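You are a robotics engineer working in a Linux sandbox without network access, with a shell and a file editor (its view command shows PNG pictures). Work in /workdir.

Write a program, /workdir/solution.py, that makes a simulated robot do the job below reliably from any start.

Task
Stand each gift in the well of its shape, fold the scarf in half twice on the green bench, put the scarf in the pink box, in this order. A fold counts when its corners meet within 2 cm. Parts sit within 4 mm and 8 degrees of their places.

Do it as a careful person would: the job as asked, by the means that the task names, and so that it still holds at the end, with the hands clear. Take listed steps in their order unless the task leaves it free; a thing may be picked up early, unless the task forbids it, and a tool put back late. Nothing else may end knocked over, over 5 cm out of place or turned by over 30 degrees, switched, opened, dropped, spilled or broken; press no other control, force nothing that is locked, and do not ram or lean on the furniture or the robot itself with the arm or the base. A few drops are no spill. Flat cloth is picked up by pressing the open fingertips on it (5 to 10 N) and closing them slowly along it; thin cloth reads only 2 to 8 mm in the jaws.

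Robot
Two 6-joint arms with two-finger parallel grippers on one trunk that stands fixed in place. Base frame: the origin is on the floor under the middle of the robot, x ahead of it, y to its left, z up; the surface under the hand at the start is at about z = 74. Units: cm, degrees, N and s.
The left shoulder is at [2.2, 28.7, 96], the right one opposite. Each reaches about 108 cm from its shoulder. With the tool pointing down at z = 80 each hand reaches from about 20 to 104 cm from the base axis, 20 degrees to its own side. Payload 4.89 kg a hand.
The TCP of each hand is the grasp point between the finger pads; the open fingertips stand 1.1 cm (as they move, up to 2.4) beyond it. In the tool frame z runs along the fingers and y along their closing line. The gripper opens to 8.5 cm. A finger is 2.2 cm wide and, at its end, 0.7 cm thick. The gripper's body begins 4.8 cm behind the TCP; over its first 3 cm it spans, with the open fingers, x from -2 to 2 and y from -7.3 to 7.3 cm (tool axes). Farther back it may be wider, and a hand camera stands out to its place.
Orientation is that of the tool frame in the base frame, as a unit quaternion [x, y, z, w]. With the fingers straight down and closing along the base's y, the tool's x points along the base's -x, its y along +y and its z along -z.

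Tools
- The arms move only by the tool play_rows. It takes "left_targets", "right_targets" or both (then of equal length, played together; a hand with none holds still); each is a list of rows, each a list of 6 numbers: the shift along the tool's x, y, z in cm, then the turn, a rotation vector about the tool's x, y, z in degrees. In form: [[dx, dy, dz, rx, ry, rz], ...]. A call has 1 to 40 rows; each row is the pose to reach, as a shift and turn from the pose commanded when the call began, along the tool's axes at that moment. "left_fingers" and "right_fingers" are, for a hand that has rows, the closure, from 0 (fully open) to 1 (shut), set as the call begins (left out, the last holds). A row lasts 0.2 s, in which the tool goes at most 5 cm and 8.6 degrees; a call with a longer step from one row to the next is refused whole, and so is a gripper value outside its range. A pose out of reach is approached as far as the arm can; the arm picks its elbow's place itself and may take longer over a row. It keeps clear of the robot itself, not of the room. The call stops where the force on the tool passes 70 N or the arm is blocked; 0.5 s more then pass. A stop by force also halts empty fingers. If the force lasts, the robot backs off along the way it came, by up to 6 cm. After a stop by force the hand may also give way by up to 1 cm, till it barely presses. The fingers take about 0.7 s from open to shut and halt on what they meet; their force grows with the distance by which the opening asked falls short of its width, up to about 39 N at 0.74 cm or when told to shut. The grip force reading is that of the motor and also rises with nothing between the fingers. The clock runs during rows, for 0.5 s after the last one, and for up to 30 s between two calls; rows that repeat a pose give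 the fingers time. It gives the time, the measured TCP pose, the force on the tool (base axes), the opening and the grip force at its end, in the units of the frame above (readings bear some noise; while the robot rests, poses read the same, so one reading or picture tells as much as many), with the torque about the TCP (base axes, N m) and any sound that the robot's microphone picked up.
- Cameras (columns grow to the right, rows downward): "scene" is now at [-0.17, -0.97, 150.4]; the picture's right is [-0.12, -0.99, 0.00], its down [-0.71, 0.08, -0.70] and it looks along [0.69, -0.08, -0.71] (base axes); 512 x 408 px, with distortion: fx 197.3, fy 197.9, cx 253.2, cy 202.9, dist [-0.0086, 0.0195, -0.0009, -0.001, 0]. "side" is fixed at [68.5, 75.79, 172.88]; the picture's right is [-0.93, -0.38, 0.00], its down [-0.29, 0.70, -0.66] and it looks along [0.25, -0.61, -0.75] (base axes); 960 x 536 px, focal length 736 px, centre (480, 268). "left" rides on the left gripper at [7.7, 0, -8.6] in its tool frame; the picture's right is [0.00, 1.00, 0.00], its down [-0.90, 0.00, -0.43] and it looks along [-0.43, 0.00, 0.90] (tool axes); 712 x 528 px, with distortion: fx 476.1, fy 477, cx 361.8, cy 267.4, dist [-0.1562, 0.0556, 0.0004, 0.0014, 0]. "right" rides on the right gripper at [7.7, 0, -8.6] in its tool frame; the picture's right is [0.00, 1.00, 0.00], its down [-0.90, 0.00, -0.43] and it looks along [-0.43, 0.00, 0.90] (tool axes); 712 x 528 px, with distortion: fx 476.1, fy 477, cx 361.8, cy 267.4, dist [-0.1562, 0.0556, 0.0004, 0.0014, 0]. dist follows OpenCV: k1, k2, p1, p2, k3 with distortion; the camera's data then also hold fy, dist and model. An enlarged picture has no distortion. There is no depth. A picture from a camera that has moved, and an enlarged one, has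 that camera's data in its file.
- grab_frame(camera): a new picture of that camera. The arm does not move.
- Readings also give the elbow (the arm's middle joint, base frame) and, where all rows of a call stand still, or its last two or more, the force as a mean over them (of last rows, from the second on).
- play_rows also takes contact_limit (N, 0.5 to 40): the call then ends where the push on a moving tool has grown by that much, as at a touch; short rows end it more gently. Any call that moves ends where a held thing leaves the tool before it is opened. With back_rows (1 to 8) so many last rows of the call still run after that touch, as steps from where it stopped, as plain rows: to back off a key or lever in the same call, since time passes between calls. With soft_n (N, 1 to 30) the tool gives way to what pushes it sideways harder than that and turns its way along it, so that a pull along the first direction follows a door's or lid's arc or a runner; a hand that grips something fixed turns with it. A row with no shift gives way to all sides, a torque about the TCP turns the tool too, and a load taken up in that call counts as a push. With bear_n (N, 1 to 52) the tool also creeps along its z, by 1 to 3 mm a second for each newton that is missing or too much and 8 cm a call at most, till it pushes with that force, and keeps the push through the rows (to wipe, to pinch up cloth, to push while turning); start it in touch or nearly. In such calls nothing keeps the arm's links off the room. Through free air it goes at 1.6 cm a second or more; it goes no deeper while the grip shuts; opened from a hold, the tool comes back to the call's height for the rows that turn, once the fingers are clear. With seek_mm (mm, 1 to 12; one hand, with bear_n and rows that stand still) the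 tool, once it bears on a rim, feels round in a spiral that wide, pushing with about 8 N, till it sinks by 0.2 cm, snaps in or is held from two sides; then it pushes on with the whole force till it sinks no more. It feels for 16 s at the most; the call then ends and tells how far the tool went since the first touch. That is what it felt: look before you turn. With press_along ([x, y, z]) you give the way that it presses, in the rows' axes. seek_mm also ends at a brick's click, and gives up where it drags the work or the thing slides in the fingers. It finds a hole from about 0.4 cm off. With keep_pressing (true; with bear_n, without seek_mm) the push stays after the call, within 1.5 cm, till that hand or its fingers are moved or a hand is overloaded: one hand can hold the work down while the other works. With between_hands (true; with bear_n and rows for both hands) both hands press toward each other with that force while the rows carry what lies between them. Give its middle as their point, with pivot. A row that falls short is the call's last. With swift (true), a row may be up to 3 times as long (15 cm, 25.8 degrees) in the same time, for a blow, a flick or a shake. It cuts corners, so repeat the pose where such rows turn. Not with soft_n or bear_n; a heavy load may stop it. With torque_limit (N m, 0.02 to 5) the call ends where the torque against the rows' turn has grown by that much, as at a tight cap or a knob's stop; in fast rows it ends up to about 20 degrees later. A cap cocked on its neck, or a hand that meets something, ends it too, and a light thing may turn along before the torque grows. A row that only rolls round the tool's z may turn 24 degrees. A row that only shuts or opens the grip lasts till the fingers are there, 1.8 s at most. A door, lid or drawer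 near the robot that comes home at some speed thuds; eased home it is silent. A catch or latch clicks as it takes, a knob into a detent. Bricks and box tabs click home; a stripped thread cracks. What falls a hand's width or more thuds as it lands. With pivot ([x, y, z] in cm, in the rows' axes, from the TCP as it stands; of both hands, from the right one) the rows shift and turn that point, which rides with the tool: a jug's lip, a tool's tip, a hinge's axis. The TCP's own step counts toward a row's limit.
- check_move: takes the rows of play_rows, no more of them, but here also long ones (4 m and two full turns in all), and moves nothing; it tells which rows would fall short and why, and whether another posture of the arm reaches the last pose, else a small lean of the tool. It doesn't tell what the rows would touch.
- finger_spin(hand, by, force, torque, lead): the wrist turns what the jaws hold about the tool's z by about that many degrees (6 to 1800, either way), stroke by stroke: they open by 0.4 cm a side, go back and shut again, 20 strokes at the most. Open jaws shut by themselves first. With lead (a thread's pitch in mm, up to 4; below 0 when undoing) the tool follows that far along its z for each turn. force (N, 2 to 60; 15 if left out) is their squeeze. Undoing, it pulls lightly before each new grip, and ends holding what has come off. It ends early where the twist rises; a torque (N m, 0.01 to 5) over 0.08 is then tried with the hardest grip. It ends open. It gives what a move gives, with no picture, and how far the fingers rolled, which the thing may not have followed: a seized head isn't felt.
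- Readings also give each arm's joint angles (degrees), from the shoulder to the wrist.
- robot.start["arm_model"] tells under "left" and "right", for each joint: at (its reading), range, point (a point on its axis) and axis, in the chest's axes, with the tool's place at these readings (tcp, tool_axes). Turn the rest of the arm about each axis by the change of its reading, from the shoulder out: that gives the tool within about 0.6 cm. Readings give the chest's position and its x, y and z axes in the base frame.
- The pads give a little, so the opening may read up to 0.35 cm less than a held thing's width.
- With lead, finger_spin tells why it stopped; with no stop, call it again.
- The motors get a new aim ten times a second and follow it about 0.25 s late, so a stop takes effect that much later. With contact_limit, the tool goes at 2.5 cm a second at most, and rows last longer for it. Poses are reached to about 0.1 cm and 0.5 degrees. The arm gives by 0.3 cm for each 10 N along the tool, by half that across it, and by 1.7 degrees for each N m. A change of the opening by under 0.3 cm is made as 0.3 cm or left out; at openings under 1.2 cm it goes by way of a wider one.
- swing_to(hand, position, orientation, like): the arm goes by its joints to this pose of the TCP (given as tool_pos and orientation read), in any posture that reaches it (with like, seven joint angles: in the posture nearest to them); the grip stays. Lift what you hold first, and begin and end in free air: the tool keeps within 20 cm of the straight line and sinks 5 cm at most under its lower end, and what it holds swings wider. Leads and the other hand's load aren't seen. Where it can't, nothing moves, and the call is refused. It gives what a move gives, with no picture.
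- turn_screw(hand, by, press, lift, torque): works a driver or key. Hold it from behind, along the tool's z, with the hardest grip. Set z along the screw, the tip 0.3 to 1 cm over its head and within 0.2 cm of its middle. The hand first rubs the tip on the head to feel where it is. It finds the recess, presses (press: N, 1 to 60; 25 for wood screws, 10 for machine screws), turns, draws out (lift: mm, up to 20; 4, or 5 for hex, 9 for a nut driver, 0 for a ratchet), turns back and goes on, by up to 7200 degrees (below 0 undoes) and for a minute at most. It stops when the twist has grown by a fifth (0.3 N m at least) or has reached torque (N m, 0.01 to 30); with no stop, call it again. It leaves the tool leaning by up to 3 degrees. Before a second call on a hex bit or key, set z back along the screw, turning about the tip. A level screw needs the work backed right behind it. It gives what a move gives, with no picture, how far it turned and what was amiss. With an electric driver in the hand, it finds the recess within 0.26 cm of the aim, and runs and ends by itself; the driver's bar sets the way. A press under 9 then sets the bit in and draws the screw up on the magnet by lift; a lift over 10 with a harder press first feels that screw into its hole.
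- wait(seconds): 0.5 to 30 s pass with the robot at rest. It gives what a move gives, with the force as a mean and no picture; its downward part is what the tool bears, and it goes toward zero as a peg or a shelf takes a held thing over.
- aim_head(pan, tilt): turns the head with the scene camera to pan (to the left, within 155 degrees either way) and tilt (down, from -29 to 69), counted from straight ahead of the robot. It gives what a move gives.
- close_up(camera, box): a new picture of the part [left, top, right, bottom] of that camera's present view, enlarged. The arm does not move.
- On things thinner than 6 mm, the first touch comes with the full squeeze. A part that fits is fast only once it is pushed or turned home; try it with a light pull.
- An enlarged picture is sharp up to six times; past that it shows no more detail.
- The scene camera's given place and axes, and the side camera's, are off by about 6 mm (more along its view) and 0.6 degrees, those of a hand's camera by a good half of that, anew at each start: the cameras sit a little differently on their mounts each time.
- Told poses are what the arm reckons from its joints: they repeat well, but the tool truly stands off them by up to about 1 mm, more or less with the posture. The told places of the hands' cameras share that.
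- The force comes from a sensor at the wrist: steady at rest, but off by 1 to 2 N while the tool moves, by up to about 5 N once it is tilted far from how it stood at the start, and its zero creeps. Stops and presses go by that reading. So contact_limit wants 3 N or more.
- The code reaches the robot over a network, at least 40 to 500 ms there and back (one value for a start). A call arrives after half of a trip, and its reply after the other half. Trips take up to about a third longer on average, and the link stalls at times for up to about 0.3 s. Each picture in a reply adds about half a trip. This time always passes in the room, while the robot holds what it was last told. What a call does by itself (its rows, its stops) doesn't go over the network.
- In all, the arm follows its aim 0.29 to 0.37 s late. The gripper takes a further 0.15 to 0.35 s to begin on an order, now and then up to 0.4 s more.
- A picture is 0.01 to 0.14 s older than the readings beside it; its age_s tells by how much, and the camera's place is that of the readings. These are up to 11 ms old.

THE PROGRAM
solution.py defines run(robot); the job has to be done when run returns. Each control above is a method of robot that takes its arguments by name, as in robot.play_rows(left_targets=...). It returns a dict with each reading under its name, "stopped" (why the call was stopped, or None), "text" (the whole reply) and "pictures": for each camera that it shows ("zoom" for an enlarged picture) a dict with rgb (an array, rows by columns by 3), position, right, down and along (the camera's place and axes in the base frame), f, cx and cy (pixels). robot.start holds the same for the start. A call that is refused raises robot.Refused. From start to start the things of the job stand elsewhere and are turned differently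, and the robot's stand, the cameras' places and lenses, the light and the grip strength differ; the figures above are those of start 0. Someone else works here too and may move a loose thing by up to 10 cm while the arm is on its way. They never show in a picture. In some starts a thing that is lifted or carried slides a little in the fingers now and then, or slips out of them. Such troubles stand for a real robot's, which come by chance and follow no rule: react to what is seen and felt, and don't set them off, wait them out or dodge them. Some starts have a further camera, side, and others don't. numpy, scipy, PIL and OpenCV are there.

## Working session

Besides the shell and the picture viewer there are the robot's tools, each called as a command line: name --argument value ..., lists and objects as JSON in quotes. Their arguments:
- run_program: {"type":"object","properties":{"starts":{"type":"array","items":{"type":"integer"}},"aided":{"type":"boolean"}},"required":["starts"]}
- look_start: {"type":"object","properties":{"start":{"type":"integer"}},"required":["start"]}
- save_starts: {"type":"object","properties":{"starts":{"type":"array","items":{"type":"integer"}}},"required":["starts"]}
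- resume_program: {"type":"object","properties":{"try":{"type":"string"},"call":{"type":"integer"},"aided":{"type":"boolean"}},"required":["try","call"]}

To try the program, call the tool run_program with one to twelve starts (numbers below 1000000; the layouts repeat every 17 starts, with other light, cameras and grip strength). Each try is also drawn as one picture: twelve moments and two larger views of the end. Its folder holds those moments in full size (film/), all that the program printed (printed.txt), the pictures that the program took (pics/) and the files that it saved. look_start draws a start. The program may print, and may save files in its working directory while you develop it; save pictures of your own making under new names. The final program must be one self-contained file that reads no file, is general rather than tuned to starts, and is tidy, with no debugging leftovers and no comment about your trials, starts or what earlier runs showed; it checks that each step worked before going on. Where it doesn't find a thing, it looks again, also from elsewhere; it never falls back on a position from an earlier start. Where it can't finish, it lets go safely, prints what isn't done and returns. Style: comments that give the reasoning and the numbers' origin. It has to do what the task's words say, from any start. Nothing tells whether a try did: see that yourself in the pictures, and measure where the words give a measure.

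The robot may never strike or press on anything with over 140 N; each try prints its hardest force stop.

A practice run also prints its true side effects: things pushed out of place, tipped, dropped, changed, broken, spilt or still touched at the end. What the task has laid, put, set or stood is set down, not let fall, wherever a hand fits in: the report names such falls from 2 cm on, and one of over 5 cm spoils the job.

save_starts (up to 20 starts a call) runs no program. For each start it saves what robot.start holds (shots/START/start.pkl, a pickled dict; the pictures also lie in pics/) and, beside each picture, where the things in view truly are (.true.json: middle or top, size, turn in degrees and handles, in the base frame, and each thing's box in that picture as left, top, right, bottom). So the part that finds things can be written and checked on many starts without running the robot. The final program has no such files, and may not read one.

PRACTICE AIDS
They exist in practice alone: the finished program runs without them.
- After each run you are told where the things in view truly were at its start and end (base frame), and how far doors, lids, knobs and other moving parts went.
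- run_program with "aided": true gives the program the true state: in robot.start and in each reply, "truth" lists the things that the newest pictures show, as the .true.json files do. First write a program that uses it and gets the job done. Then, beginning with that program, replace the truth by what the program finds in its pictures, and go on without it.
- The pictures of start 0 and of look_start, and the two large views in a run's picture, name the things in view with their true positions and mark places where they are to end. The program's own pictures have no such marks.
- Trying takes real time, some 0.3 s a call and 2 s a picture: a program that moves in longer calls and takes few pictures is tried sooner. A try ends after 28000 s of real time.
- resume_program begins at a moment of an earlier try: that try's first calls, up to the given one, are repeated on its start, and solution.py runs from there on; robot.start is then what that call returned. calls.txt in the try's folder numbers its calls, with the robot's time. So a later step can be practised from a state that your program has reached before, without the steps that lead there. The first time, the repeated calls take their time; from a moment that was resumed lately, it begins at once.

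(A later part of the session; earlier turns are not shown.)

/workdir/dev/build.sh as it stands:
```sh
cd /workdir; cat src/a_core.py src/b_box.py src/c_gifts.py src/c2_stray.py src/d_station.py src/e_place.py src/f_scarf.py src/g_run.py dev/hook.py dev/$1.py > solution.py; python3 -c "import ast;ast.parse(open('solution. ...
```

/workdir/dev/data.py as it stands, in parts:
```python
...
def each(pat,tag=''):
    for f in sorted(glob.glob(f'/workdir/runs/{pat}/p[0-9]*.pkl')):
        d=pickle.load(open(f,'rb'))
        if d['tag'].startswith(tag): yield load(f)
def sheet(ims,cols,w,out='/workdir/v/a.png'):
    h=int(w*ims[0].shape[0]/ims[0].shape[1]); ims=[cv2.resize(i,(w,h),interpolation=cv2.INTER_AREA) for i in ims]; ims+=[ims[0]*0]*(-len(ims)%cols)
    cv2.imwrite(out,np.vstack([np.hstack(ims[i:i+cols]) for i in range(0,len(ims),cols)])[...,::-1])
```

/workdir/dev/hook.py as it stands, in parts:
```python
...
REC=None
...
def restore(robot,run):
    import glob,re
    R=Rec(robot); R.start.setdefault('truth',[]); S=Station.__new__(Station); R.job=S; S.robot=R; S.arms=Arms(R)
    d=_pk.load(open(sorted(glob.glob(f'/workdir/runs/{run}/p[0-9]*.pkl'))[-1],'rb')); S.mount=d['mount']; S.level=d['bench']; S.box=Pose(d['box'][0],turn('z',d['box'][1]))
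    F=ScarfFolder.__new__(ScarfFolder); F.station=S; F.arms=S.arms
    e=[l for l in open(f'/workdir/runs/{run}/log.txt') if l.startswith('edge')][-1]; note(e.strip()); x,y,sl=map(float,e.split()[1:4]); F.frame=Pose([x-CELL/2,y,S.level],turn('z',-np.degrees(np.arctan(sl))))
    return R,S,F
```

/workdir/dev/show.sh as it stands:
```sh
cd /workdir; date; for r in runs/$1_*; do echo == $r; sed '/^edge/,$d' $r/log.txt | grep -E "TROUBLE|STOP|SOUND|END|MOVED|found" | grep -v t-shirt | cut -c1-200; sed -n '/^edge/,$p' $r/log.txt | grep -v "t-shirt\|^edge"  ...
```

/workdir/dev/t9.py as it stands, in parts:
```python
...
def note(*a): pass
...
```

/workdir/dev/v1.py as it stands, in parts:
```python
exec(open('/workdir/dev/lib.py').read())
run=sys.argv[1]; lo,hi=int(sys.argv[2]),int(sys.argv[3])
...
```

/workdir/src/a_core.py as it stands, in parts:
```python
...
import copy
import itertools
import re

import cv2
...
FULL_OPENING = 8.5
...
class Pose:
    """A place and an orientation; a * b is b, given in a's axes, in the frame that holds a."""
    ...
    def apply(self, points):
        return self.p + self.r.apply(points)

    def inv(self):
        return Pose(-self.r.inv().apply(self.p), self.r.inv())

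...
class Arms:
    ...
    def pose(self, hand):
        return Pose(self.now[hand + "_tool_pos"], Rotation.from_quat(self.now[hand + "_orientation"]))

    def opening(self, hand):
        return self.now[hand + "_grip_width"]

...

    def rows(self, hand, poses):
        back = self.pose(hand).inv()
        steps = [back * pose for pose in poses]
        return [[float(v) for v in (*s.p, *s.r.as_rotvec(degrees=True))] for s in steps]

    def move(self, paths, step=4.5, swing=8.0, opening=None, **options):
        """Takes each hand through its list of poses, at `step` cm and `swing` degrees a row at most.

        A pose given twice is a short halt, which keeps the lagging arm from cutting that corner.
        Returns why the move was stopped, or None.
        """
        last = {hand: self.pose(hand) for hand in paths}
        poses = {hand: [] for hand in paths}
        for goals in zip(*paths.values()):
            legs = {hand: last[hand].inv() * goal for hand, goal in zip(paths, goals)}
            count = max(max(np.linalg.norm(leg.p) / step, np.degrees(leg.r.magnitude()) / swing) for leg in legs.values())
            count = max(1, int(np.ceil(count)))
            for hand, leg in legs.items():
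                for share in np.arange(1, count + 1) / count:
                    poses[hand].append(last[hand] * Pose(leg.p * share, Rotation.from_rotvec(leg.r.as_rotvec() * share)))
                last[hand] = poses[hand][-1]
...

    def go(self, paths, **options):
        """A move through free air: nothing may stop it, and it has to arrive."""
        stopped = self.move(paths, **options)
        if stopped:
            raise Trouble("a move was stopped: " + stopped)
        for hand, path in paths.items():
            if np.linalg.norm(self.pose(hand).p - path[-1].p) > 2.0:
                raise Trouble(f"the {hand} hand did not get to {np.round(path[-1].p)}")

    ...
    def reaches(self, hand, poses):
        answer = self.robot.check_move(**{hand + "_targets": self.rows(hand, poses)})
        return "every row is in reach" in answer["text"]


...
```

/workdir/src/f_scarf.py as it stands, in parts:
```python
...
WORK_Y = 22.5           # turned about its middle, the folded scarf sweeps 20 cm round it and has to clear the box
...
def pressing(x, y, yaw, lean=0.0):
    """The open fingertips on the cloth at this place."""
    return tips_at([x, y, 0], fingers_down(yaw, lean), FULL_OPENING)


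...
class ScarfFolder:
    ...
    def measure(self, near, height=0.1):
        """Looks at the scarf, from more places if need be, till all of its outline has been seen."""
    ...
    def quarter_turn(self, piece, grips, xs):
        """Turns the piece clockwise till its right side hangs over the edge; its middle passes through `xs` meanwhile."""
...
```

```bash
cd /workdir && sh dev/show.sh 058 | cut -c1-260
```

```text
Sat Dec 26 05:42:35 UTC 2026
== runs/058_start1771
   STOP call 64 112.9 stopped in row 16 (right hand): the held thing left the tool; the commanded pose is now the measured one
TROUBLE a move was stopped: stopped in row 16 (right hand): the held thing left the tool; the commanded pose is now the measured one
   MOVED pill box [66.8, -12.2, 75.2] [70.8, -16.6, 75.2] 180 call 70 pic 13
END 391.6
  piece [29.47 26.05] 5.9 37.18 35.52 near [ 9.2  41.51] [12.83  6.57] views 3
     true [[9.1, 41.5, 0.0], [12.8, 6.5, 0.0], [48.7, 10.3, 0.0], [44.9, 45.5, 0.0]] d [35.2, 50.4, 36.0, 36.1, 50.5, 35.4] top 1.5
  slid None [([3.5, -0.2, 8.0], ([ 0.22,  0.01, -0.05])), ([4.2, 0.0, 9.5], ([ 0.25,  0.12, -0.05]))]
  piece [15.83 22.67] 0.0 36.0 36.0 near [-2.18 40.53] [-2.18  4.68] views 2
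     true [[-2.4, 40.4, -0.5], [-2.2, 4.6, -0.4], [33.8, 4.7, 0.0], [33.6, 40.7, 0.0]] d [35.8, 50.8, 36.0, 36.0, 50.8, 36.0] top 0.4
     under [[-2.3, 40.4, -0.5], [-2.2, 4.6, -0.4], [33.8, 4.7, 0.0], [33.6, 40.7, 0.0]] d [35.8, 50.8, 35.9, 36.0, 50.8, 36.0] top 0.4
     lifted [[-2.4, 40.4, 0.5], [-2.2, 4.6, 0.4], [33.8, 4.7, 0.0], [33.6, 40.7, 0.0]] d [35.8, 50.8, 36.0, 36.0, 50.8, 36.0] top 0.7
  hem [(0.14, [-0.5, -0.2, 1.6], ([-0.02, -0.04,  0.04])), (0.14, [-0.1, -0.3, -1.3], ([-0.  , -0.04, -0.02]))]
     gripped [[-2.1, 40.3, 1.2], [-2.1, 4.6, 1.1], [33.7, 4.6, 0.0], [33.6, 40.6, 0.0]] d [35.7, 50.6, 35.7, 35.8, 50.7, 36.0] top 1.2
  far corner [20.46  4.68  0.1 ] [20.09  4.68  0.1 ] 0.0 4.649999999999989
     top [[4.2, 40.3, 14.7], [4.1, 4.6, 14.7], [20.1, 4.7, 0.0], [20.0, 40.6, 0.0]] d [35.7, 41.7, 21.6, 21.7, 42.0, 35.9] top 14.7
     over [[18.1, 40.4, 4.4], [18.1, 4.7, 4.4], [20.2, 4.7, 0.0], [20.0, 40.6, 0.0]] d [35.7, 36.0, 4.8, 4.9, 36.2, 35.9] top 4.4
  piece [11.1  22.67] 0.0 17.85 36.3 near [ 2.33 40.83] [2.33 4.53] views 1
     true [[19.8, 40.5, 0.1], [20.0, 4.7, 0.1], [20.2, 4.7, 0.0], [20.0, 40.6, 0.0]] d [35.8, 35.8, 0.2, 0.2, 35.9, 35.9] top 0.7
FOLD 1 489.8 288
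  slid None [([1.7, 2.4, 6.7], ([0.18, 0.13, 0.01])), ([2.5, -2.4, 8.6], ([ 0.15, -0.05, -0.07]))]
  piece [15.75 22.59] 0.7 36.36 18.06 near [-2.5  31.06] [-2.15 13.5 ] views 3
     true [[33.7, 14.1, 0.1], [-1.9, 13.6, -0.1], [-1.8, 13.2, -0.2], [33.8, 13.8, 0.0]] d [35.6, 35.5, 0.3, 0.4, 35.7, 35.6] top 0.9
     under [[33.7, 14.1, 0.1], [-1.9, 13.5, -0.1], [-1.8, 13.2, -0.2], [33.9, 13.8, 0.0]] d [35.6, 35.5, 0.4, 0.3, 35.8, 35.7] top 0.8
     lifted [[33.7, 14.1, 0.1], [-1.9, 13.6, 0.5], [-1.8, 13.3, 0.5], [33.9, 13.8, 0.0]] d [35.6, 35.5, 0.4, 0.3, 35.8, 35.7] top 1.1
  hem [(0.14, [-0.7, -0.4, 1.3], ([0.07, 0.02, 0.04])), (0.14, [-0.9, 0.0, -1.9], ([ 0.  , -0.03,  0.06]))]
     gripped [[33.7, 14.1, 0.1], [-1.8, 13.6, 1.1], [-1.7, 13.3, 1.0], [33.8, 13.9, 0.0]] d [35.5, 35.4, 0.2, 0.3, 35.6, 35.5] top 1.2
  far corner [20.31 13.5   0.1 ] [19.91 13.5   0.1 ] -0.5787255656077621 13.170139409429838
     top [[19.9, 13.4, 0.1], [4.1, 13.7, 14.6], [4.0, 13.4, 14.5], [20.0, 13.1, 0.0]] d [21.4, 21.5, 0.3, 0.3, 21.6, 21.6] top 14.8
     over [[20.3, 13.5, 0.1], [17.3, 13.3, 4.2], [17.2, 13.0, 4.2], [20.0, 13.1, 0.0]] d [5.1, 5.2, 0.5, 0.3, 5.0, 5.0] top 4.4
  piece [11.82 22.07] -1.3 18.18 18.39 near [ 3.15 31.44] [ 2.56 13.13] views 1
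     true [[20.3, 13.5, 0.1], [20.3, 13.4, 0.1], [19.7, 12.9, 0.2], [20.0, 13.1, 0.0]] d [0.1, 0.9, 0.5, 0.8, 0.4, 0.4] top 3.1
FOLD 2 580.2 330
  slid None [([1.8, 1.6, 4.3], ([ 0.11, -0.31, -0.43])), ([5.9, -3.2, 15.2], ([ 0.5 ,  0.23, -0.15]))]
  piece [ 7.1  23.23] 2.2 18.3 17.97 near [-2.26 31.32] [-1.64 14.03] views 1
     true [[-0.5, 13.8, 0.0], [-0.7, 13.8, 0.1], [-1.9, 14.5, 0.9], [-0.9, 14.0, 0.0]] d [0.2, 1.8, 0.4, 1.6, 0.3, 1.4] top 2.0
TURNED 613.6 342
  box [0. 0. 0.] -2.7755575615628914e-17
  slid None [([1.8, 0.9, 2.8], ([-0.06, -0.01, -0.21])), ([1.5, 1.8, 5.6], ([ 0.26,  0.06, -0.1 ]))]
  piece [ 6.68 22.83] 0.0 18.3 18.0 near [-2.32 31.22] [-2.32 13.83] views 1
     true [[-1.1, 13.7, 0.0], [-1.3, 13.7, 0.0], [-2.6, 14.4, 0.7], [-1.4, 13.9, -0.2]] d [0.2, 1.8, 0.4, 1.6, 0.3, 1.6] top 1.9
     under [[-1.1, 13.7, 0.0], [-1.3, 13.7, 0.0], [-2.6, 14.4, 0.7], [-1.4, 13.9, -0.2]] d [0.2, 1.8, 0.4, 1.6, 0.3, 1.6] top 1.9
     lifted [[-1.1, 13.7, 0.2], [-1.3, 13.7, 0.2], [-2.6, 14.4, 0.3], [-1.4, 13.9, 0.1]] d [0.2, 1.7, 0.4, 1.5, 0.2, 1.3] top 1.9
  hem [(0.25, [0.8, -0.6, 3.1], ([0.08, 0.04, 0.23]))]
     gripped [[-1.2, 13.8, 0.6], [-0.7, 14.0, 1.9], [-2.2, 14.4, 1.9], [-1.5, 14.1, 0.7]] d [1.4, 1.7, 0.4, 1.6, 1.4, 1.4] top 2.2
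     hang [[5.8, 18.4, 26.4], [6.9, 19.0, 26.7], [6.2, 19.7, 27.4], [5.7, 18.7, 26.6]] d [1.3, 1.7, 0.4, 1.2, 1.2, 1.4] top 27.4
     laid [[34.2, -18.8, 3.6], [33.7, -19.0, 3.9], [33.4, -19.4, 4.9], [34.0, -19.6, 3.5]] d [0.6, 1.6, 0.8, 1.1, 0.8, 1.5] top 4.9
  piece [ 25.84 -12.78] -3.4 17.78 17.96 near [17.91 -3.44] [ 16.72 -21.16] views 1
     true [[34.1, -20.8, 1.1], [33.3, -20.3, 2.5], [33.0, -22.0, 2.3], [34.0, -21.1, 0.4]] d [1.7, 2.0, 0.8, 1.7, 2.4, 2.3] top 3.0
  in box [9.92 9.84 0.4 ]
DONE 693.0 378
== runs/058_start1773
   STOP call 78 144.7 stopped in row 18 (right hand): the held thing left the tool; the commanded pose is now the measured one
TROUBLE a move was stopped: stopped in row 18 (right hand): the held thing left the tool; the commanded pose is now the measured one
   MOVED scarf ring [59.8, -5.2, 75.2] [65.3, -15.5, 75.2] 0 call 84 pic 16
END 390.7
  piece [20.7  24.39] 7.2 36.93 35.43 near [ 0.2  39.42] [4.62 4.57] views 2
     true [[0.2, 39.5, 0.0], [4.5, 4.6, 0.0], [40.2, 9.0, 0.0], [35.9, 44.2, 0.0]] d [35.2, 50.3, 36.0, 36.0, 50.5, 35.5] top 1.5
  slid None [([3.1, -1.1, 7.4], ([ 0.12, -0.08, -0.01])), ([3.0, 0.6, 8.0], ([ 0.15,  0.01, -0.03]))]
  piece [15.6  22.52] 0.0 36.15 36.0 near [-2.47 40.38] [-2.32  4.53] views 2
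     true [[-2.3, 40.5, -0.6], [-2.4, 4.6, -0.5], [33.5, 4.5, 0.0], [33.6, 40.4, 0.0]] d [35.9, 50.8, 35.9, 35.9, 50.8, 35.9] top 0.4
     under [[-2.2, 40.5, -0.6], [-2.4, 4.6, -0.5], [33.5, 4.5, 0.0], [33.6, 40.4, 0.0]] d [35.9, 50.7, 35.8, 35.9, 50.8, 35.9] top 0.4
     lifted [[-2.4, 40.4, 0.4], [-2.5, 4.6, 0.4], [33.5, 4.5, 0.0], [33.6, 40.4, 0.0]] d [35.8, 50.8, 36.0, 36.0, 50.8, 35.9] top 0.4
  hem [(0.15, [0.9, 0.9, -0.8], ([-0.06,  0.02,  0.04])), (0.15, [2.3, -1.6, 1.9], ([ 0.06, -0.02,  0.01]))]
     gripped [[-2.3, 40.4, 1.1], [-2.3, 4.7, 1.2], [33.5, 4.5, 0.0], [33.5, 40.5, 0.0]] d [35.7, 50.7, 35.8, 35.8, 50.6, 36.0] top 1.2
  far corner [20.46  4.53  0.1 ] [19.99  4.53  0.1 ] 0.0 4.399999999999991
     top [[4.1, 40.4, 14.5], [4.1, 4.7, 14.7], [19.9, 4.3, 0.0], [20.1, 40.3, 0.0]] d [35.7, 42.0, 21.6, 21.6, 41.7, 36.0] top 14.7
     over [[17.9, 40.3, 4.3], [17.9, 4.5, 4.4], [20.0, 4.3, 0.0], [20.1, 40.3, 0.0]] d [35.8, 36.3, 4.8, 4.9, 36.1, 36.0] top 4.4
  piece [11.03 22.38] 0.0 18.0 36.3 near [ 2.18 40.53] [2.18 4.23] views 1
     true [[19.8, 40.2, 0.1], [19.7, 4.4, 0.1], [19.9, 4.3, 0.0], [20.1, 40.2, 0.0]] d [35.8, 35.9, 0.3, 0.2, 35.8, 35.9] top 0.7
FOLD 1 486.9 280
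  slid None [([2.3, 1.9, 6.2], ([ 0.14,  0.13, -0.03])), ([1.9, -2.9, 7.6], ([ 0.13, -0.08, -0.06]))]
  piece [15.93 22.49] 0.3 36.47 18.05 near [-2.34 31.21] [-2.16 13.51] views 2
     true [[33.6, 13.8, 0.1], [-2.0, 13.7, -0.1], [-2.0, 13.3, -0.3], [33.7, 13.5, 0.0]] d [35.6, 35.6, 0.3, 0.4, 35.7, 35.7] top 0.8
     under [[33.6, 13.8, 0.1], [-2.0, 13.6, -0.1], [-2.0, 13.3, -0.3], [33.7, 13.5, 0.0]] d [35.6, 35.6, 0.3, 0.4, 35.7, 35.7] top 0.8
     lifted [[33.6, 13.8, 0.1], [-2.0, 13.7, 0.4], [-2.0, 13.3, 0.3], [33.7, 13.5, 0.0]] d [35.6, 35.6, 0.3, 0.4, 35.7, 35.7] top 1.0
  hem [(0.15, [0.1, 0.2, -1.1], ([-0.  ,  0.06, -0.02])), (0.15, [2.6, -2.3, 1.7], ([-0.  , -0.03,  0.01]))]
     gripped [[33.6, 13.8, 0.1], [-1.9, 13.7, 1.1], [-1.8, 13.4, 1.1], [33.7, 13.5, 0.0]] d [35.5, 35.4, 0.3, 0.3, 35.6, 35.5] top 1.1
  far corner [20.31 13.51  0.1 ] [18.82 13.51  0.1 ] -5.194428907734806 11.576658711295408
     top [[18.8, 12.1, 0.1], [4.0, 13.8, 14.6], [4.0, 13.4, 14.6], [18.7, 11.6, 0.0]] d [20.8, 20.8, 0.5, 0.4, 20.8, 20.8] top 14.8
     over [[19.2, 12.1, 0.1], [16.0, 12.0, 4.2], [16.0, 11.7, 4.4], [18.7, 11.5, 0.0]] d [5.2, 5.4, 0.8, 0.4, 5.0, 5.2] top 4.5
  piece [10.94 21.3 ] -5.1 17.9 18.54 near [ 3.13 31.22] [ 1.3  12.98] views 1
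     true [[19.1, 12.1, 0.1], [18.0, 12.0, 0.1], [17.9, 11.7, 0.1], [18.7, 11.5, 0.0]] d [1.1, 1.3, 0.7, 0.3, 0.9, 0.8] top 3.1
FOLD 2 573.2 321
  slid None [([0.9, 0.7, 4.9], ([ 0.11, -0.24, -0.43])), ([6.5, -3.7, 15.3], ([ 0.55,  0.21, -0.17]))]
   STOP call 329 597.1 stopped in row 4 (right hand): the held thing left the tool; the commanded pose is now the measured one
TROUBLE row 1 steps farther than a row can; nothing moved 329
== runs/058_start1780
END 353.2
  piece [32.07 22.86] 3.9 37.27 35.41 near [12.34 39.08] [14.72  4.09] views 2
     true [[12.2, 39.1, 0.1], [14.6, 4.0, 0.1], [50.6, 6.5, 0.1], [48.1, 41.8, 0.1]] d [35.2, 50.4, 36.0, 36.1, 50.5, 35.4] top 1.6
  slid None [([3.8, -1.7, 7.9], ([ 0.2 , -0.04, -0.03])), ([3.4, 0.2, 7.4], ([ 0.15,  0.07, -0.03]))]
  piece [15.52 22.45] 0.0 36.0 35.85 near [-2.32 40.38] [-2.47  4.53] views 2
     true [[-2.3, 40.4, -0.7], [-2.3, 4.6, -0.6], [33.5, 4.5, 0.1], [33.5, 40.5, 0.1]] d [35.8, 50.7, 35.8, 35.8, 50.7, 36.0] top 0.5
     under [[-2.2, 40.4, -0.7], [-2.3, 4.6, -0.5], [33.5, 4.5, 0.1], [33.5, 40.5, 0.1]] d [35.8, 50.6, 35.7, 35.8, 50.7, 36.0] top 0.5
     lifted [[-2.4, 40.4, 0.4], [-2.4, 4.6, 0.4], [33.5, 4.5, 0.1], [33.5, 40.5, 0.1]] d [35.8, 50.8, 35.9, 35.9, 50.8, 36.0] top 0.7
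  hem [(0.15, [0.9, 0.0, -1.2], ([0.07, 0.05, 0.02])), (0.15, [2.8, 0.2, 1.3], ([-0.01, -0.  , -0.02]))]
     gripped [[-2.2, 40.3, 1.2], [-2.3, 4.6, 1.1], [33.5, 4.5, 0.1], [33.5, 40.5, 0.1]] d [35.7, 50.6, 35.7, 35.8, 50.7, 36.0] top 1.2
  far corner [20.46  4.53  0.1 ] [20.19  4.53  0.1 ] 0.0 4.59999999999999
     top [[4.1, 40.3, 14.7], [4.1, 4.6, 14.6], [20.3, 4.6, 0.1], [20.0, 40.6, 0.1]] d [35.7, 41.8, 21.6, 21.7, 41.9, 36.0] top 14.7
     over [[18.1, 40.4, 4.4], [18.1, 4.8, 4.2], [20.3, 4.7, 0.1], [20.1, 40.6, 0.1]] d [35.6, 36.0, 4.7, 4.7, 36.1, 35.9] top 4.4
  piece [11.17 22.52] 0.0 18.0 36.3 near [ 2.33 40.53] [2.33 4.38] views 1
     true [[19.7, 40.4, 0.6], [20.0, 4.7, 0.2], [20.3, 4.7, 0.1], [20.1, 40.6, 0.1]] d [35.7, 35.7, 0.7, 0.3, 35.9, 35.9] top 0.9
FOLD 1 449.5 258
  slid None [([3.4, 2.2, 7.7], ([ 0.14,  0.12, -0.04])), ([2.7, -3.5, 9.0], ([ 0.17, -0.09, -0.08]))]
  piece [16.   22.39] 0.5 36.1 18.04 near [-2.05 31.06] [-1.86 13.34] views 2
     true [[33.7, 13.9, 0.2], [-1.9, 13.7, -0.0], [-1.8, 13.2, -0.1], [34.0, 13.6, 0.1]] d [35.6, 35.5, 0.4, 0.5, 35.9, 35.8] top 1.1
  slid None [([3.3, -0.4, 5.7], ([ 0.15,  0.  , -0.05])), ([3.0, -1.2, 6.2], ([ 0.17, -0.02, -0.02]))]
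  piece [15.6  22.53] 0.0 36.15 18.0 near [-2.47 31.38] [-2.47 13.68] views 2
     true [[33.2, 13.8, 0.2], [-2.3, 14.0, -0.3], [-2.3, 13.5, -0.4], [33.5, 13.5, 0.1]] d [35.5, 35.5, 0.4, 0.5, 35.8, 35.8] top 1.1
     under [[33.2, 13.8, 0.2], [-2.3, 13.9, -0.2], [-2.3, 13.4, -0.4], [33.5, 13.5, 0.1]] d [35.5, 35.5, 0.4, 0.5, 35.8, 35.8] top 1.0
     lifted [[33.2, 13.8, 0.2], [-2.3, 14.0, 0.6], [-2.3, 13.5, 0.4], [33.5, 13.5, 0.1]] d [35.5, 35.5, 0.4, 0.5, 35.8, 35.8] top 1.2
  hem [(0.15, [1.2, -0.4, -1.4], ([-0.02, -0.  ,  0.04])), (0.15, [3.1, 0.9, 1.5], ([-0.07,  0.03, -0.01]))]
     gripped [[33.1, 13.8, 0.2], [-2.3, 14.1, 1.2], [-2.3, 13.6, 1.2], [33.4, 13.5, 0.1]] d [35.4, 35.4, 0.4, 0.5, 35.7, 35.7] top 1.4
  far corner [20.31 13.68  0.1 ] [19.96 13.68  0.1 ] -0.7376731374321979 13.300000000000045
     top [[19.7, 13.6, 0.2], [4.0, 14.1, 14.7], [3.9, 13.6, 14.7], [20.0, 13.3, 0.1]] d [21.4, 21.4, 0.4, 0.5, 21.7, 21.7] top 14.8
     over [[20.0, 13.7, 0.2], [17.3, 13.6, 4.3], [17.3, 13.1, 4.4], [20.0, 13.3, 0.1]] d [4.9, 5.0, 0.4, 0.5, 5.0, 5.1] top 4.5
  piece [11.34 22.26] -1.7 17.88 18.55 near [ 3.71 30.53] [ 2.22 13.29] views 1
     true [[20.0, 13.7, 0.2], [19.5, 13.7, 0.2], [19.6, 13.2, 0.3], [20.0, 13.3, 0.1]] d [0.5, 0.6, 0.4, 0.5, 0.6, 0.5] top 3.7
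FOLD 2 570.2 316
  slid None [([1.4, 0.8, 4.5], ([ 0.14, -0.32, -0.57])), ([6.9, -2.6, 14.8], ([ 0.47,  0.33, -0.12]))]
  piece [ 6.94 22.6 ] 1.3 18.07 17.85 near [-2.21 30.89] [-1.83 13.62] views 1
     true [[-0.7, 13.6, 0.1], [-0.8, 14.2, 0.2], [-1.9, 14.2, 0.1], [-0.8, 13.4, 0.1]] d [0.6, 1.3, 0.2, 1.1, 0.8, 1.4] top 2.5
TURNED 603.4 328
  box [0. 0. 0.] 0.0
  slid None [([3.6, -0.5, 4.6], ([-0.02,  0.01, -0.17])), ([4.8, -0.1, 6.9], ([ 0.31,  0.01, -0.1 ]))]
  piece [ 6.75 22.53] 0.0 18.15 18.0 near [-2.18 31.07] [-2.18 13.68] views 1
     true [[-1.0, 13.7, -0.0], [-1.1, 14.3, 0.1], [-2.3, 14.3, -0.1], [-1.0, 13.5, -0.0]] d [0.6, 1.4, 0.2, 1.2, 0.8, 1.5] top 2.4
     under [[-1.0, 13.6, 0.1], [-1.1, 14.3, 0.1], [-2.3, 14.3, -0.1], [-1.0, 13.5, -0.0]] d [0.7, 1.5, 0.1, 1.2, 0.8, 1.5] top 2.4
     lifted [[-1.0, 13.6, 0.2], [-1.2, 14.3, 0.2], [-2.3, 14.4, 0.6], [-1.0, 13.5, 0.1]] d [0.7, 1.6, 0.1, 1.2, 0.8, 1.7] top 2.4
  hem [(0.22, [3.6, 0.7, 4.3], ([0.08, 0.02, 0.12]))]
     gripped [[-0.9, 13.7, 1.1], [-1.0, 14.3, 1.1], [-1.8, 14.4, 2.0], [-1.0, 13.6, 0.8]] d [0.6, 1.5, 0.3, 1.2, 0.8, 1.6] top 2.4
     hang [[6.8, 18.5, 26.6], [6.4, 19.1, 26.4], [6.0, 19.6, 27.3], [6.8, 18.3, 26.7]] d [0.7, 1.5, 0.2, 1.1, 0.9, 1.6] top 27.3
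     laid [[34.0, -19.2, 3.6], [33.2, -19.3, 3.9], [33.1, -19.7, 5.0], [34.3, -19.2, 3.6]] d [0.9, 1.7, 0.3, 1.2, 1.1, 1.9] top 5.0
  piece [ 25.65 -13.05] -2.9 17.43 17.98 near [18.03 -4.18] [ 16.75 -21.32] views 1
     true [[34.1, -21.0, 0.6], [33.0, -21.2, 0.6], [32.8, -22.5, 0.6], [34.2, -21.2, 0.5]] d [1.1, 2.0, 0.2, 1.3, 1.2, 1.9] top 3.4
  in box [10.02 10.05  0.4 ]
DONE 683.2 364
== runs/058_start1783
END 295.3
  piece [24.11 24.83] 13.8 36.84 35.42 near [ 2.04 37.41] [10.48  3.29] views 2
     true [[2.1, 37.5, 0.0], [10.5, 3.3, 0.0], [45.5, 11.9, 0.0], [37.0, 46.3, 0.0]] d [35.2, 50.4, 36.0, 36.0, 50.5, 35.4] top 1.5
  slid None [([3.3, -0.8, 7.4], ([ 0.18, -0.05, -0.02])), ([3.6, 0.2, 8.5], ([ 0.18, -0.03, -0.02]))]
  piece [15.6  22.45] 0.0 35.85 35.85 near [-2.32 40.22] [-2.32  4.68] views 2
     true [[-2.3, 40.3, -0.3], [-2.3, 4.7, -0.6], [33.6, 4.5, 0.0], [33.6, 40.5, 0.0]] d [35.6, 50.7, 35.9, 35.9, 50.7, 36.0] top 0.7
     under [[-2.3, 40.3, -0.4], [-2.3, 4.7, -0.6], [33.6, 4.5, 0.0], [33.6, 40.5, 0.0]] d [35.6, 50.7, 35.9, 35.9, 50.7, 36.0] top 0.7
     lifted [[-2.3, 40.3, 0.4], [-2.4, 4.7, 0.4], [33.6, 4.5, 0.0], [33.6, 40.5, 0.0]] d [35.6, 50.7, 35.9, 36.0, 50.8, 36.0] top 0.8
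  hem [(0.16, [0.3, 0.7, 2.7], ([ 0.02, -0.06,  0.05])), (0.16, [0.5, 1.0, 1.4], ([0.04, 0.03, 0.04]))]
     gripped [[-2.2, 40.3, 1.2], [-2.2, 4.8, 1.2], [33.6, 4.5, 0.0], [33.5, 40.5, 0.0]] d [35.5, 50.6, 35.7, 35.8, 50.5, 36.0] top 1.2
  far corner [20.46  4.68  0.1 ] [19.94  4.68  0.1 ] 0.0 4.549999999999989
     top [[4.1, 40.4, 14.7], [4.2, 4.7, 14.7], [20.1, 4.6, 0.0], [20.0, 40.5, 0.0]] d [35.7, 41.9, 21.7, 21.7, 41.8, 35.9] top 14.7
     over [[17.9, 40.3, 4.3], [17.9, 4.7, 4.3], [20.1, 4.6, 0.0], [20.1, 40.5, 0.0]] d [35.6, 36.0, 4.8, 4.8, 36.1, 35.9] top 4.3
  piece [10.95 22.3 ] 0.0 17.85 36.15 near [ 2.18 40.38] [2.18 4.38] views 1
     true [[19.8, 40.3, 0.1], [19.6, 4.6, 0.1], [20.1, 4.6, 0.0], [20.0, 40.5, 0.0]] d [35.7, 35.7, 0.3, 0.5, 35.9, 35.9] top 0.9
FOLD 1 385.0 225
  slid None [([2.4, 2.7, 7.8], ([ 0.12,  0.12, -0.05])), ([2.6, -3.2, 8.7], ([ 0.17, -0.09, -0.04]))]
  piece [15.87 22.35] 0.4 36.02 18.02 near [-2.19 30.91] [-1.87 13.35] views 3
     true [[33.7, 13.7, 0.1], [-1.8, 13.7, -0.1], [-1.7, 13.2, -0.3], [34.1, 13.5, 0.0]] d [35.5, 35.4, 0.5, 0.5, 35.9, 35.8] top 1.0
  slid None [([3.1, 1.7, 7.0], ([ 0.13,  0.03, -0.04])), ([3.0, -1.5, 6.0], ([ 0.15, -0.05, -0.05]))]
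  piece [15.61 22.34] -0.5 36.02 18.04 near [-2.31 31.25] [-2.35 13.7 ] views 2
     true [[33.3, 13.4, 0.1], [-2.2, 14.1, -0.3], [-2.1, 13.5, -0.4], [33.6, 13.2, 0.0]] d [35.5, 35.4, 0.4, 0.6, 35.8, 35.7] top 1.0
     under [[33.3, 13.4, 0.1], [-2.2, 14.0, -0.2], [-2.1, 13.5, -0.4], [33.6, 13.2, 0.0]] d [35.5, 35.4, 0.4, 0.5, 35.8, 35.7] top 0.9
     lifted [[33.3, 13.4, 0.1], [-2.2, 14.1, 0.4], [-2.2, 13.5, 0.3], [33.6, 13.2, 0.0]] d [35.5, 35.5, 0.4, 0.6, 35.8, 35.8] top 1.3
  hem [(0.16, [0.3, 0.7, 3.1], ([0.  , 0.01, 0.01])), (0.16, [0.1, 0.1, 0.7], ([ 0.02, -0.02,  0.02]))]
     gripped [[33.3, 13.6, 0.1], [-2.1, 14.1, 1.2], [-2.0, 13.5, 1.1], [33.6, 13.3, 0.0]] d [35.4, 35.3, 0.4, 0.6, 35.7, 35.6] top 1.3
  far corner [20.31 13.7   0.1 ] [19.84 13.7   0.1 ] 0.0 13.270359048582801
     top [[19.7, 13.6, 0.1], [4.1, 14.1, 14.6], [4.0, 13.6, 14.6], [20.0, 13.3, 0.0]] d [21.3, 21.4, 0.4, 0.5, 21.6, 21.7] top 14.8
     over [[20.1, 13.7, 0.1], [17.2, 13.6, 4.4], [17.2, 13.0, 4.5], [20.0, 13.3, 0.0]] d [5.2, 5.3, 0.4, 0.6, 5.2, 5.3] top 4.5
  piece [11.08 22.13] -0.8 17.99 18.35 near [ 2.96 31.11] [ 1.99 13.11] views 1
     true [[20.1, 13.8, 0.1], [19.2, 13.5, 0.1], [19.0, 12.9, 0.2], [20.0, 13.3, 0.0]] d [0.9, 1.4, 0.5, 0.6, 0.8, 1.1] top 3.2
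FOLD 2 502.1 282
  slid None [([2.0, 1.4, 4.2], ([ 0.1 , -0.19, -0.34])), ([6.8, -2.8, 18.5], ([ 0.6 ,  0.24, -0.14]))]
  piece [ 7.05 22.63] 0.6 18.6 18.07 near [-2.2  30.91] [-2.   13.64] views 1
     true [[-0.9, 13.5, 0.0], [-1.2, 14.4, 0.1], [-2.1, 14.5, 0.0], [-1.1, 13.5, 0.0]] d [1.0, 1.6, 0.2, 0.9, 0.9, 1.4] top 2.2
TURNED 534.7 294
  box [0. 0. 0.] 0.0
     under [[-0.9, 13.5, 0.0], [-1.2, 14.4, 0.1], [-2.1, 14.5, 0.0], [-1.1, 13.5, 0.0]] d [1.0, 1.6, 0.2, 0.9, 0.9, 1.4] top 2.2
     lifted [[-0.9, 13.5, 0.1], [-1.2, 14.4, 0.1], [-2.1, 14.5, 0.4], [-1.1, 13.5, 0.0]] d [0.9, 1.6, 0.2, 1.0, 0.9, 1.5] top 2.2
  hem [(0.24, [1.1, 0.9, 3.0], ([0.05, 0.02, 0.09]))]
     gripped [[-0.7, 13.5, 0.7], [-1.0, 14.4, 1.0], [-1.7, 14.5, 1.6], [-0.9, 13.5, 0.7]] d [1.0, 1.7, 0.2, 0.9, 1.0, 1.6] top 2.2
     hang [[6.8, 18.2, 26.5], [6.4, 19.0, 26.4], [6.0, 19.5, 27.1], [6.8, 18.2, 26.8]] d [0.9, 1.6, 0.3, 0.9, 1.0, 1.6] top 27.1
     laid [[33.9, -19.1, 3.3], [33.1, -19.2, 3.6], [32.9, -19.5, 4.5], [34.2, -19.4, 3.2]] d [0.9, 1.6, 0.4, 1.0, 1.2, 1.8] top 4.5
  piece [ 25.57 -12.71] -2.7 17.65 18.15 near [17.62 -3.32] [ 16.59 -21.32] views 1
     true [[34.0, -20.8, 0.5], [32.9, -21.0, 0.5], [32.7, -21.9, 0.8], [34.2, -21.0, 0.4]] d [1.1, 1.7, 0.3, 1.0, 1.3, 1.8] top 3.2
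  in box [10.04  9.79  0.4 ]
DONE 581.4 318
```

View /workdir/runs/058_start1771/film.png

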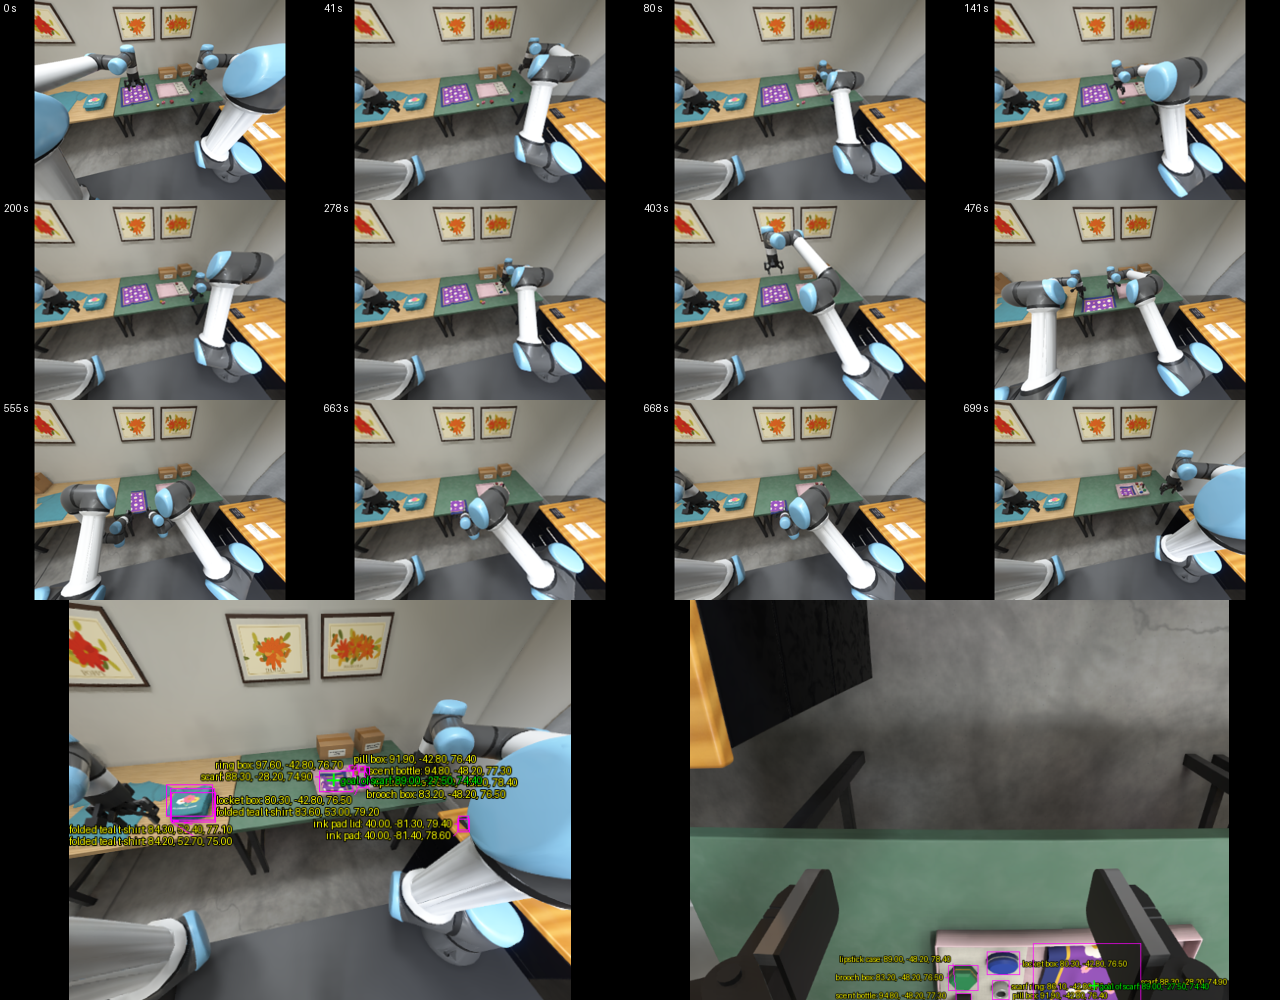

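```bash
cd /workdir && cat dev/lib.py && python3 - <<'E'
exec(open('/workdir/dev/lib.py').read())
ims=[]
for run,lo in (('058_start1771',329),('058_start1780',315),('058_start1783',281)):
    L=[d for d in each(run) if d['call']>=lo and d['tag'].startswith('measure')]
    for d in (L[0],L[1],L[-1]):
        im=d['pic']['rgb'][60:400,130:590].copy(); cv2.putText(im,run[-4:]+' '+str(d['call']),(10,25),0,.7,(255,255,0),2); ims.append(im)
sheet(ims,3,600)
E
```

```text
import sys; sys.path.insert(0,'/workdir/dev'); from data import *
for f in ('a_core','b_box','c_gifts'): exec(open(f'/workdir/src/{f}.py').read())
np.set_printoptions(precision=2,suppress=True,linewidth=200)
G={g.name:g for g in GIFTS}
def true_pose(t):
    c=np.array(t['centre']); return Pose([c[0],c[1],t['foot_top_z'][0]],turn('z',t['yaw']+90))
def tool(d): return Pose(d['last']['right_tool_pos'],Rotation.from_quat(d['last']['right_orientation']))
RUNS=[r.split('/')[-1] for r in sorted(glob.glob('/workdir/runs/020*'))+['019_start0']]
def boxof(r):
    for d in each(r,'box'): 
        c=d['T']['pink box']['centre']; return Pose([c[0],c[1],74]),d
```

View /workdir/v/a.png

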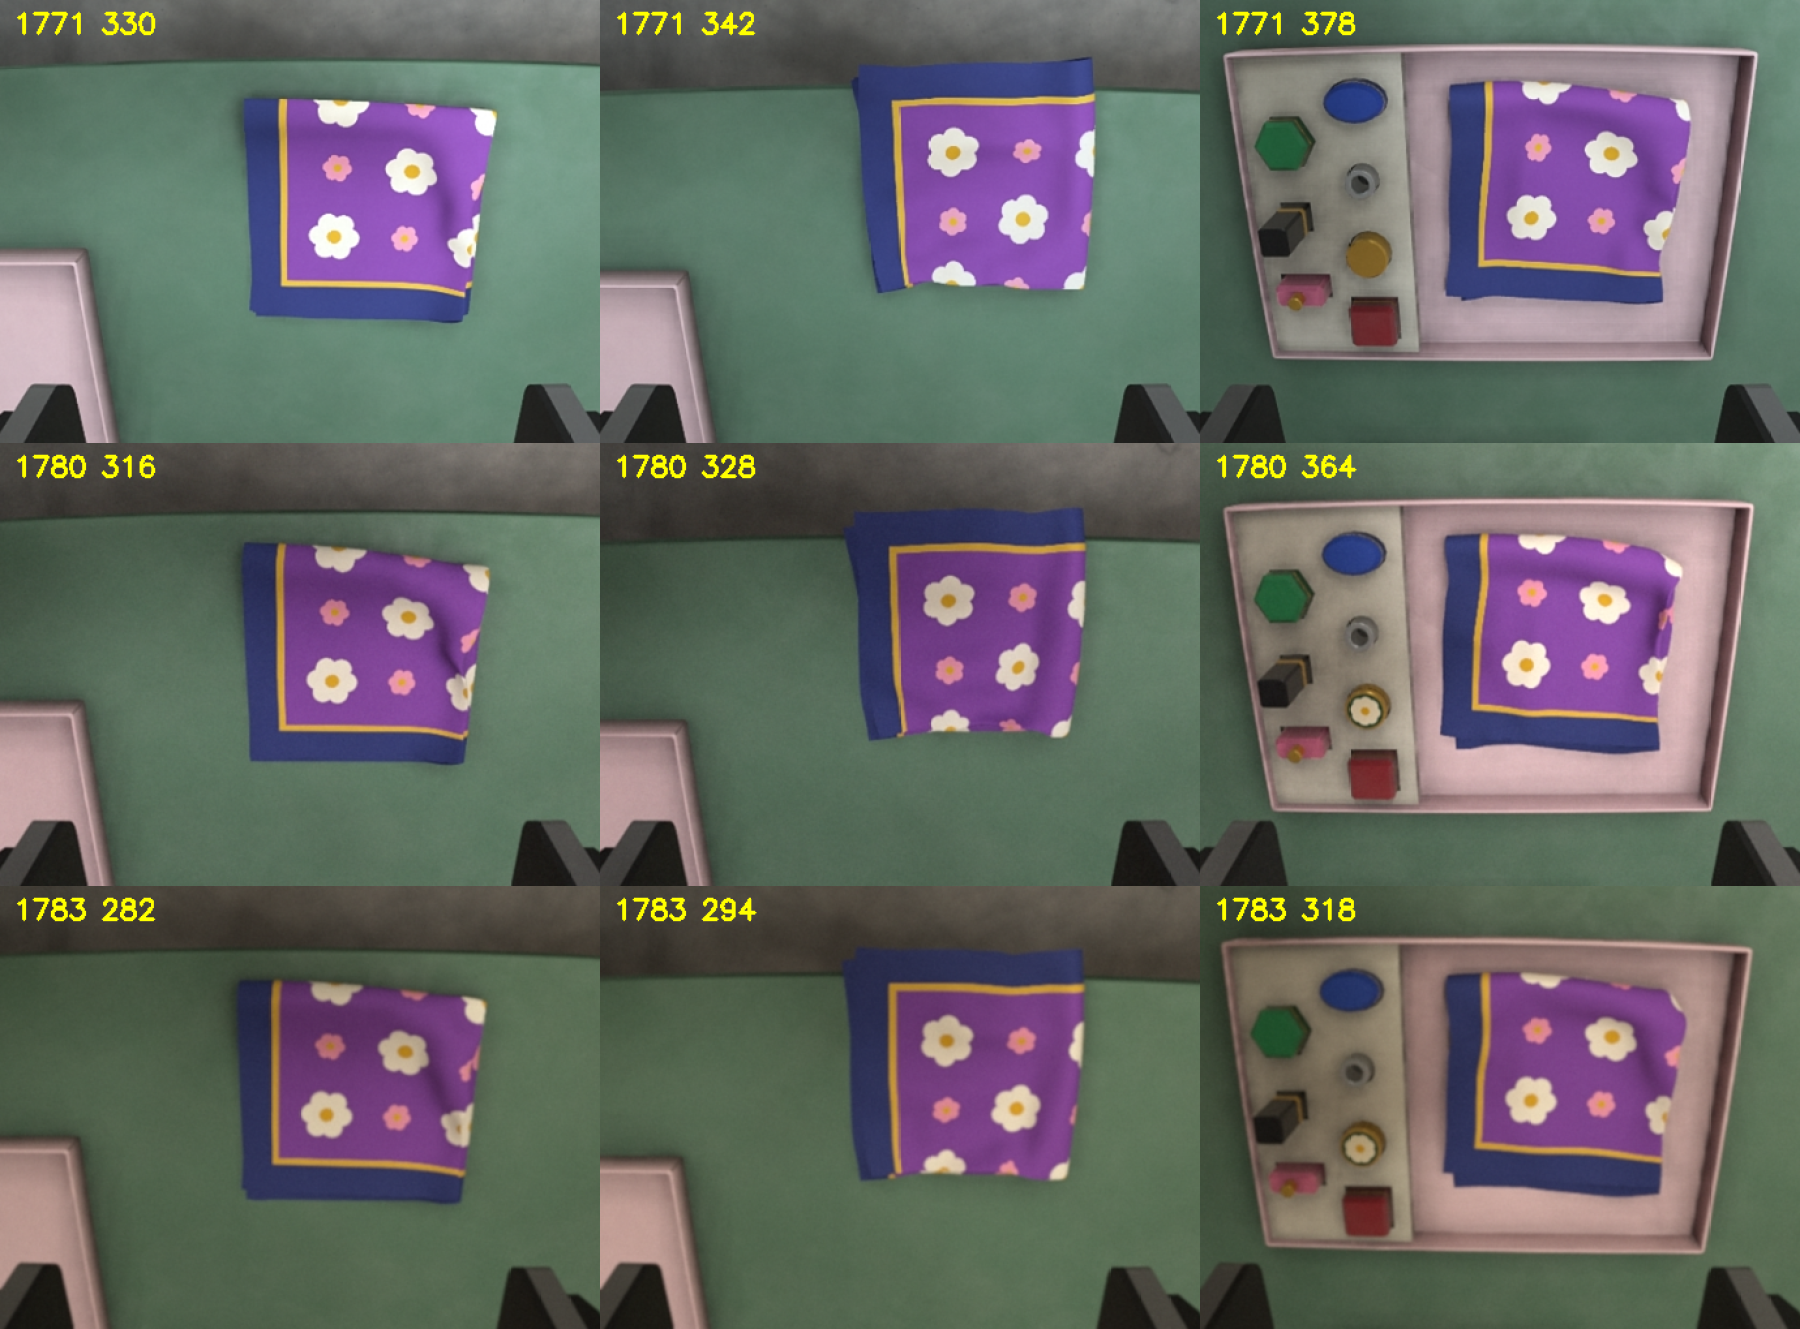

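```bash
cd /workdir && python3 - <<'E'
p='src/a_core.py'; s=open(p).read()
s=s.replace("import itertools\nimport re\n","import itertools\n")
old=s[s.index("        last = {hand: self.pose(hand) for hand in paths}\n"):s.index("    def go(self")]
new='''        def length(leg):        # in rows
            return max(np.linalg.norm(leg.p) / step, np.degrees(leg.r.magnitude()) / swing)

        last, rows = {hand: self.pose(hand) for hand in paths}, []
        for goals in zip(*paths.values()):
            legs = {hand: last[hand].inv() * goal for hand, goal in zip(paths, goals)}
            count = max(1, int(np.ceil(max(map(length, legs.values())))))
            rows += [{hand: last[hand] * Pose(leg.p * share, Rotation.from_rotvec(leg.r.as_rotvec() * share))
                      for hand, leg in legs.items()} for share in np.arange(1, count + 1) / count]
            last = rows[-1]
        if opening is not None:
            self.asked.update(dict.fromkeys(paths, opening))
            options.update({hand + "_fingers": float(np.clip(1 - opening / FULL_OPENING, 0, 1)) for hand in paths})
        while rows:
            now, rows = rows[:40], rows[40:]            # a call's limit
            targets = {hand + "_targets": self.steps(hand, [row[hand] for row in now]) for hand in paths}
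            self.now = self.robot.play_rows(**targets, **options)
            if "left the tool" in (self.now["stopped"] or "") and all(self.opening(hand) > 7 for hand in paths):
                # Wide open jaws have lost nothing: they came off the cloth they pressed. On from the nearest row.
                gaps = [sum(length(self.pose(hand).inv() * pose) for hand, pose in row.items()) for row in now]
                rows = now[np.argmin(gaps):] + rows
            elif self.now["stopped"]:
                return self.now["stopped"]
        return None

'''
s=s.replace(old,new).replace("def rows(self, hand, poses):","def steps(self, hand, poses):").replace("self.rows(hand, poses)","self.steps(hand, poses)")
s=s.replace("now, rows = rows[:40], rows[40:]            #","batch, rows = rows[:40], rows[40:]          #").replace("for row in now]","for row in batch]").replace("rows = now[np.argmin","rows = batch[np.argmin")
open(p,'w').write(s)
E
grep -n "\.rows(" src/*.py dev/*.py
cat > dev/g13.py <<'E'
def gaps(tag):
    REC.grab_frame(camera='scene'); c=F.frame.inv().apply(REC.seen['scarf']['own_corners'])
    note('   gaps',tag,np.round(c[:3]-c[3],1).tolist(),'max',round(cdist(c,c).max(),1))
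def run(robot):
    global F
    R,S,F=restore(robot,'058_start1780')
    gaps('start')
    piece=F.measure(np.array([11, WORK_Y, 0]))
    grips={"right": pressing(2.3,-2.3,45)}
    piece,grips=F.quarter_turn(piece,grips,(11.8, 10.6, 9.0))
    gaps('turned')
E
sh dev/build.sh g13
```

```text
dev/base.py:27:            rows = s.rows(h, v[0], v[1], n)
dev/e1.py:28:                rep=robot.check_move(**{h+'_targets':b.rows(h,tgt,ori(0,lean),1)})
dev/g10.py:8:                t=robot.check_move(right_targets=A.rows('right',[p.at_height(86.5),p]))['text']
dev/g10.py:16:        note(yaw,robot.check_move(right_targets=A.rows('right',[pick.at_height(86.5),put.at_height(86.5),put]))['text'][:300])
dev/g7.py:21:            t={h+'_targets':A.rows(h,[r[0][h] for r in rows]) for h in BOTH}
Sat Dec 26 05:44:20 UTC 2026
```

resume_program --try "058_start1780" --call 316 --aided true

```text
start 1780: the program ran to its end; ended at 600 s after 16 calls; force stops 0; side effects: none; picture: runs/059_start1780/film.png
truly, at the start (base frame, cm): ring box middle [63.5, -5.1, 75.5], turned -117.0 degrees; scent bottle middle [68.3, -48.6, 76.2], turned -6.0 degrees; pill box middle [65.2, -13.2, 75.2], turned -168.0 degrees; lipstick case middle [63.9, -27.8, 77.2], turned 112.0 degrees; scarf ring middle [66.2, -34.0, 75.2], turned -141.0 degrees; brooch box middle [68.8, -41.1, 75.4], turned -50.0 degrees; locket box middle [63.7, -20.9, 75.3], turned 127.0 degrees; scarf middle [88.9, 22.8, 74.1], its own corners [[69.7, 39.0, 74.0], [72.1, 3.9, 74.0], [108.1, 6.4, 74.0], [105.6, 41.7, 74.0]], 100% lying open; green bench top [92.7, -12.5, 74.0], turned -90.0 degrees; pink box top [84.0, -12.5, 74.4], turned -90.0 degrees; pink box middle [84.0, -18.5, 75.5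], turned -90.0 degrees
truly, at the end (base frame, cm): ring box middle [92.7, -27.8, 76.7], turned -90.0 degrees; scent bottle middle [89.8, -33.2, 77.3], turned 90.0 degrees; pill box middle [86.9, -27.8, 76.4], turned -168.0 degrees; lipstick case middle [83.9, -33.2, 78.4], turned 90.0 degrees; scarf ring middle [81.2, -27.8, 76.4], turned -126.0 degrees; brooch box middle [78.2, -33.2, 76.5], turned 30.0 degrees; locket box middle [75.3, -27.8, 76.5], turned -93.0 degrees; scarf middle [64.1, 22.3, 74.4], its own corners [[56.5, 13.4, 74.1], [56.5, 13.7, 74.1], [55.9, 13.7, 74.3], [56.2, 13.3, 73.9]], 25% lying open; green bench top [92.7, -12.5, 74.0], turned -90.0 degrees; pink box top [84.0, -12.5, 74.4], turned -90.0 degrees; folded teal t-shirt middle [78.6, 68.0, 79.2], turned -91.0 degrees; folded teal t-shirt middle [79.3, 67.4, 77.1], turned -89.0 degrees
truly, parts that move: ink pad lid turns from 0 (shut) to 175 (open) degrees: -0 at the start, -0 to -0 on the way, -0 at the end
```

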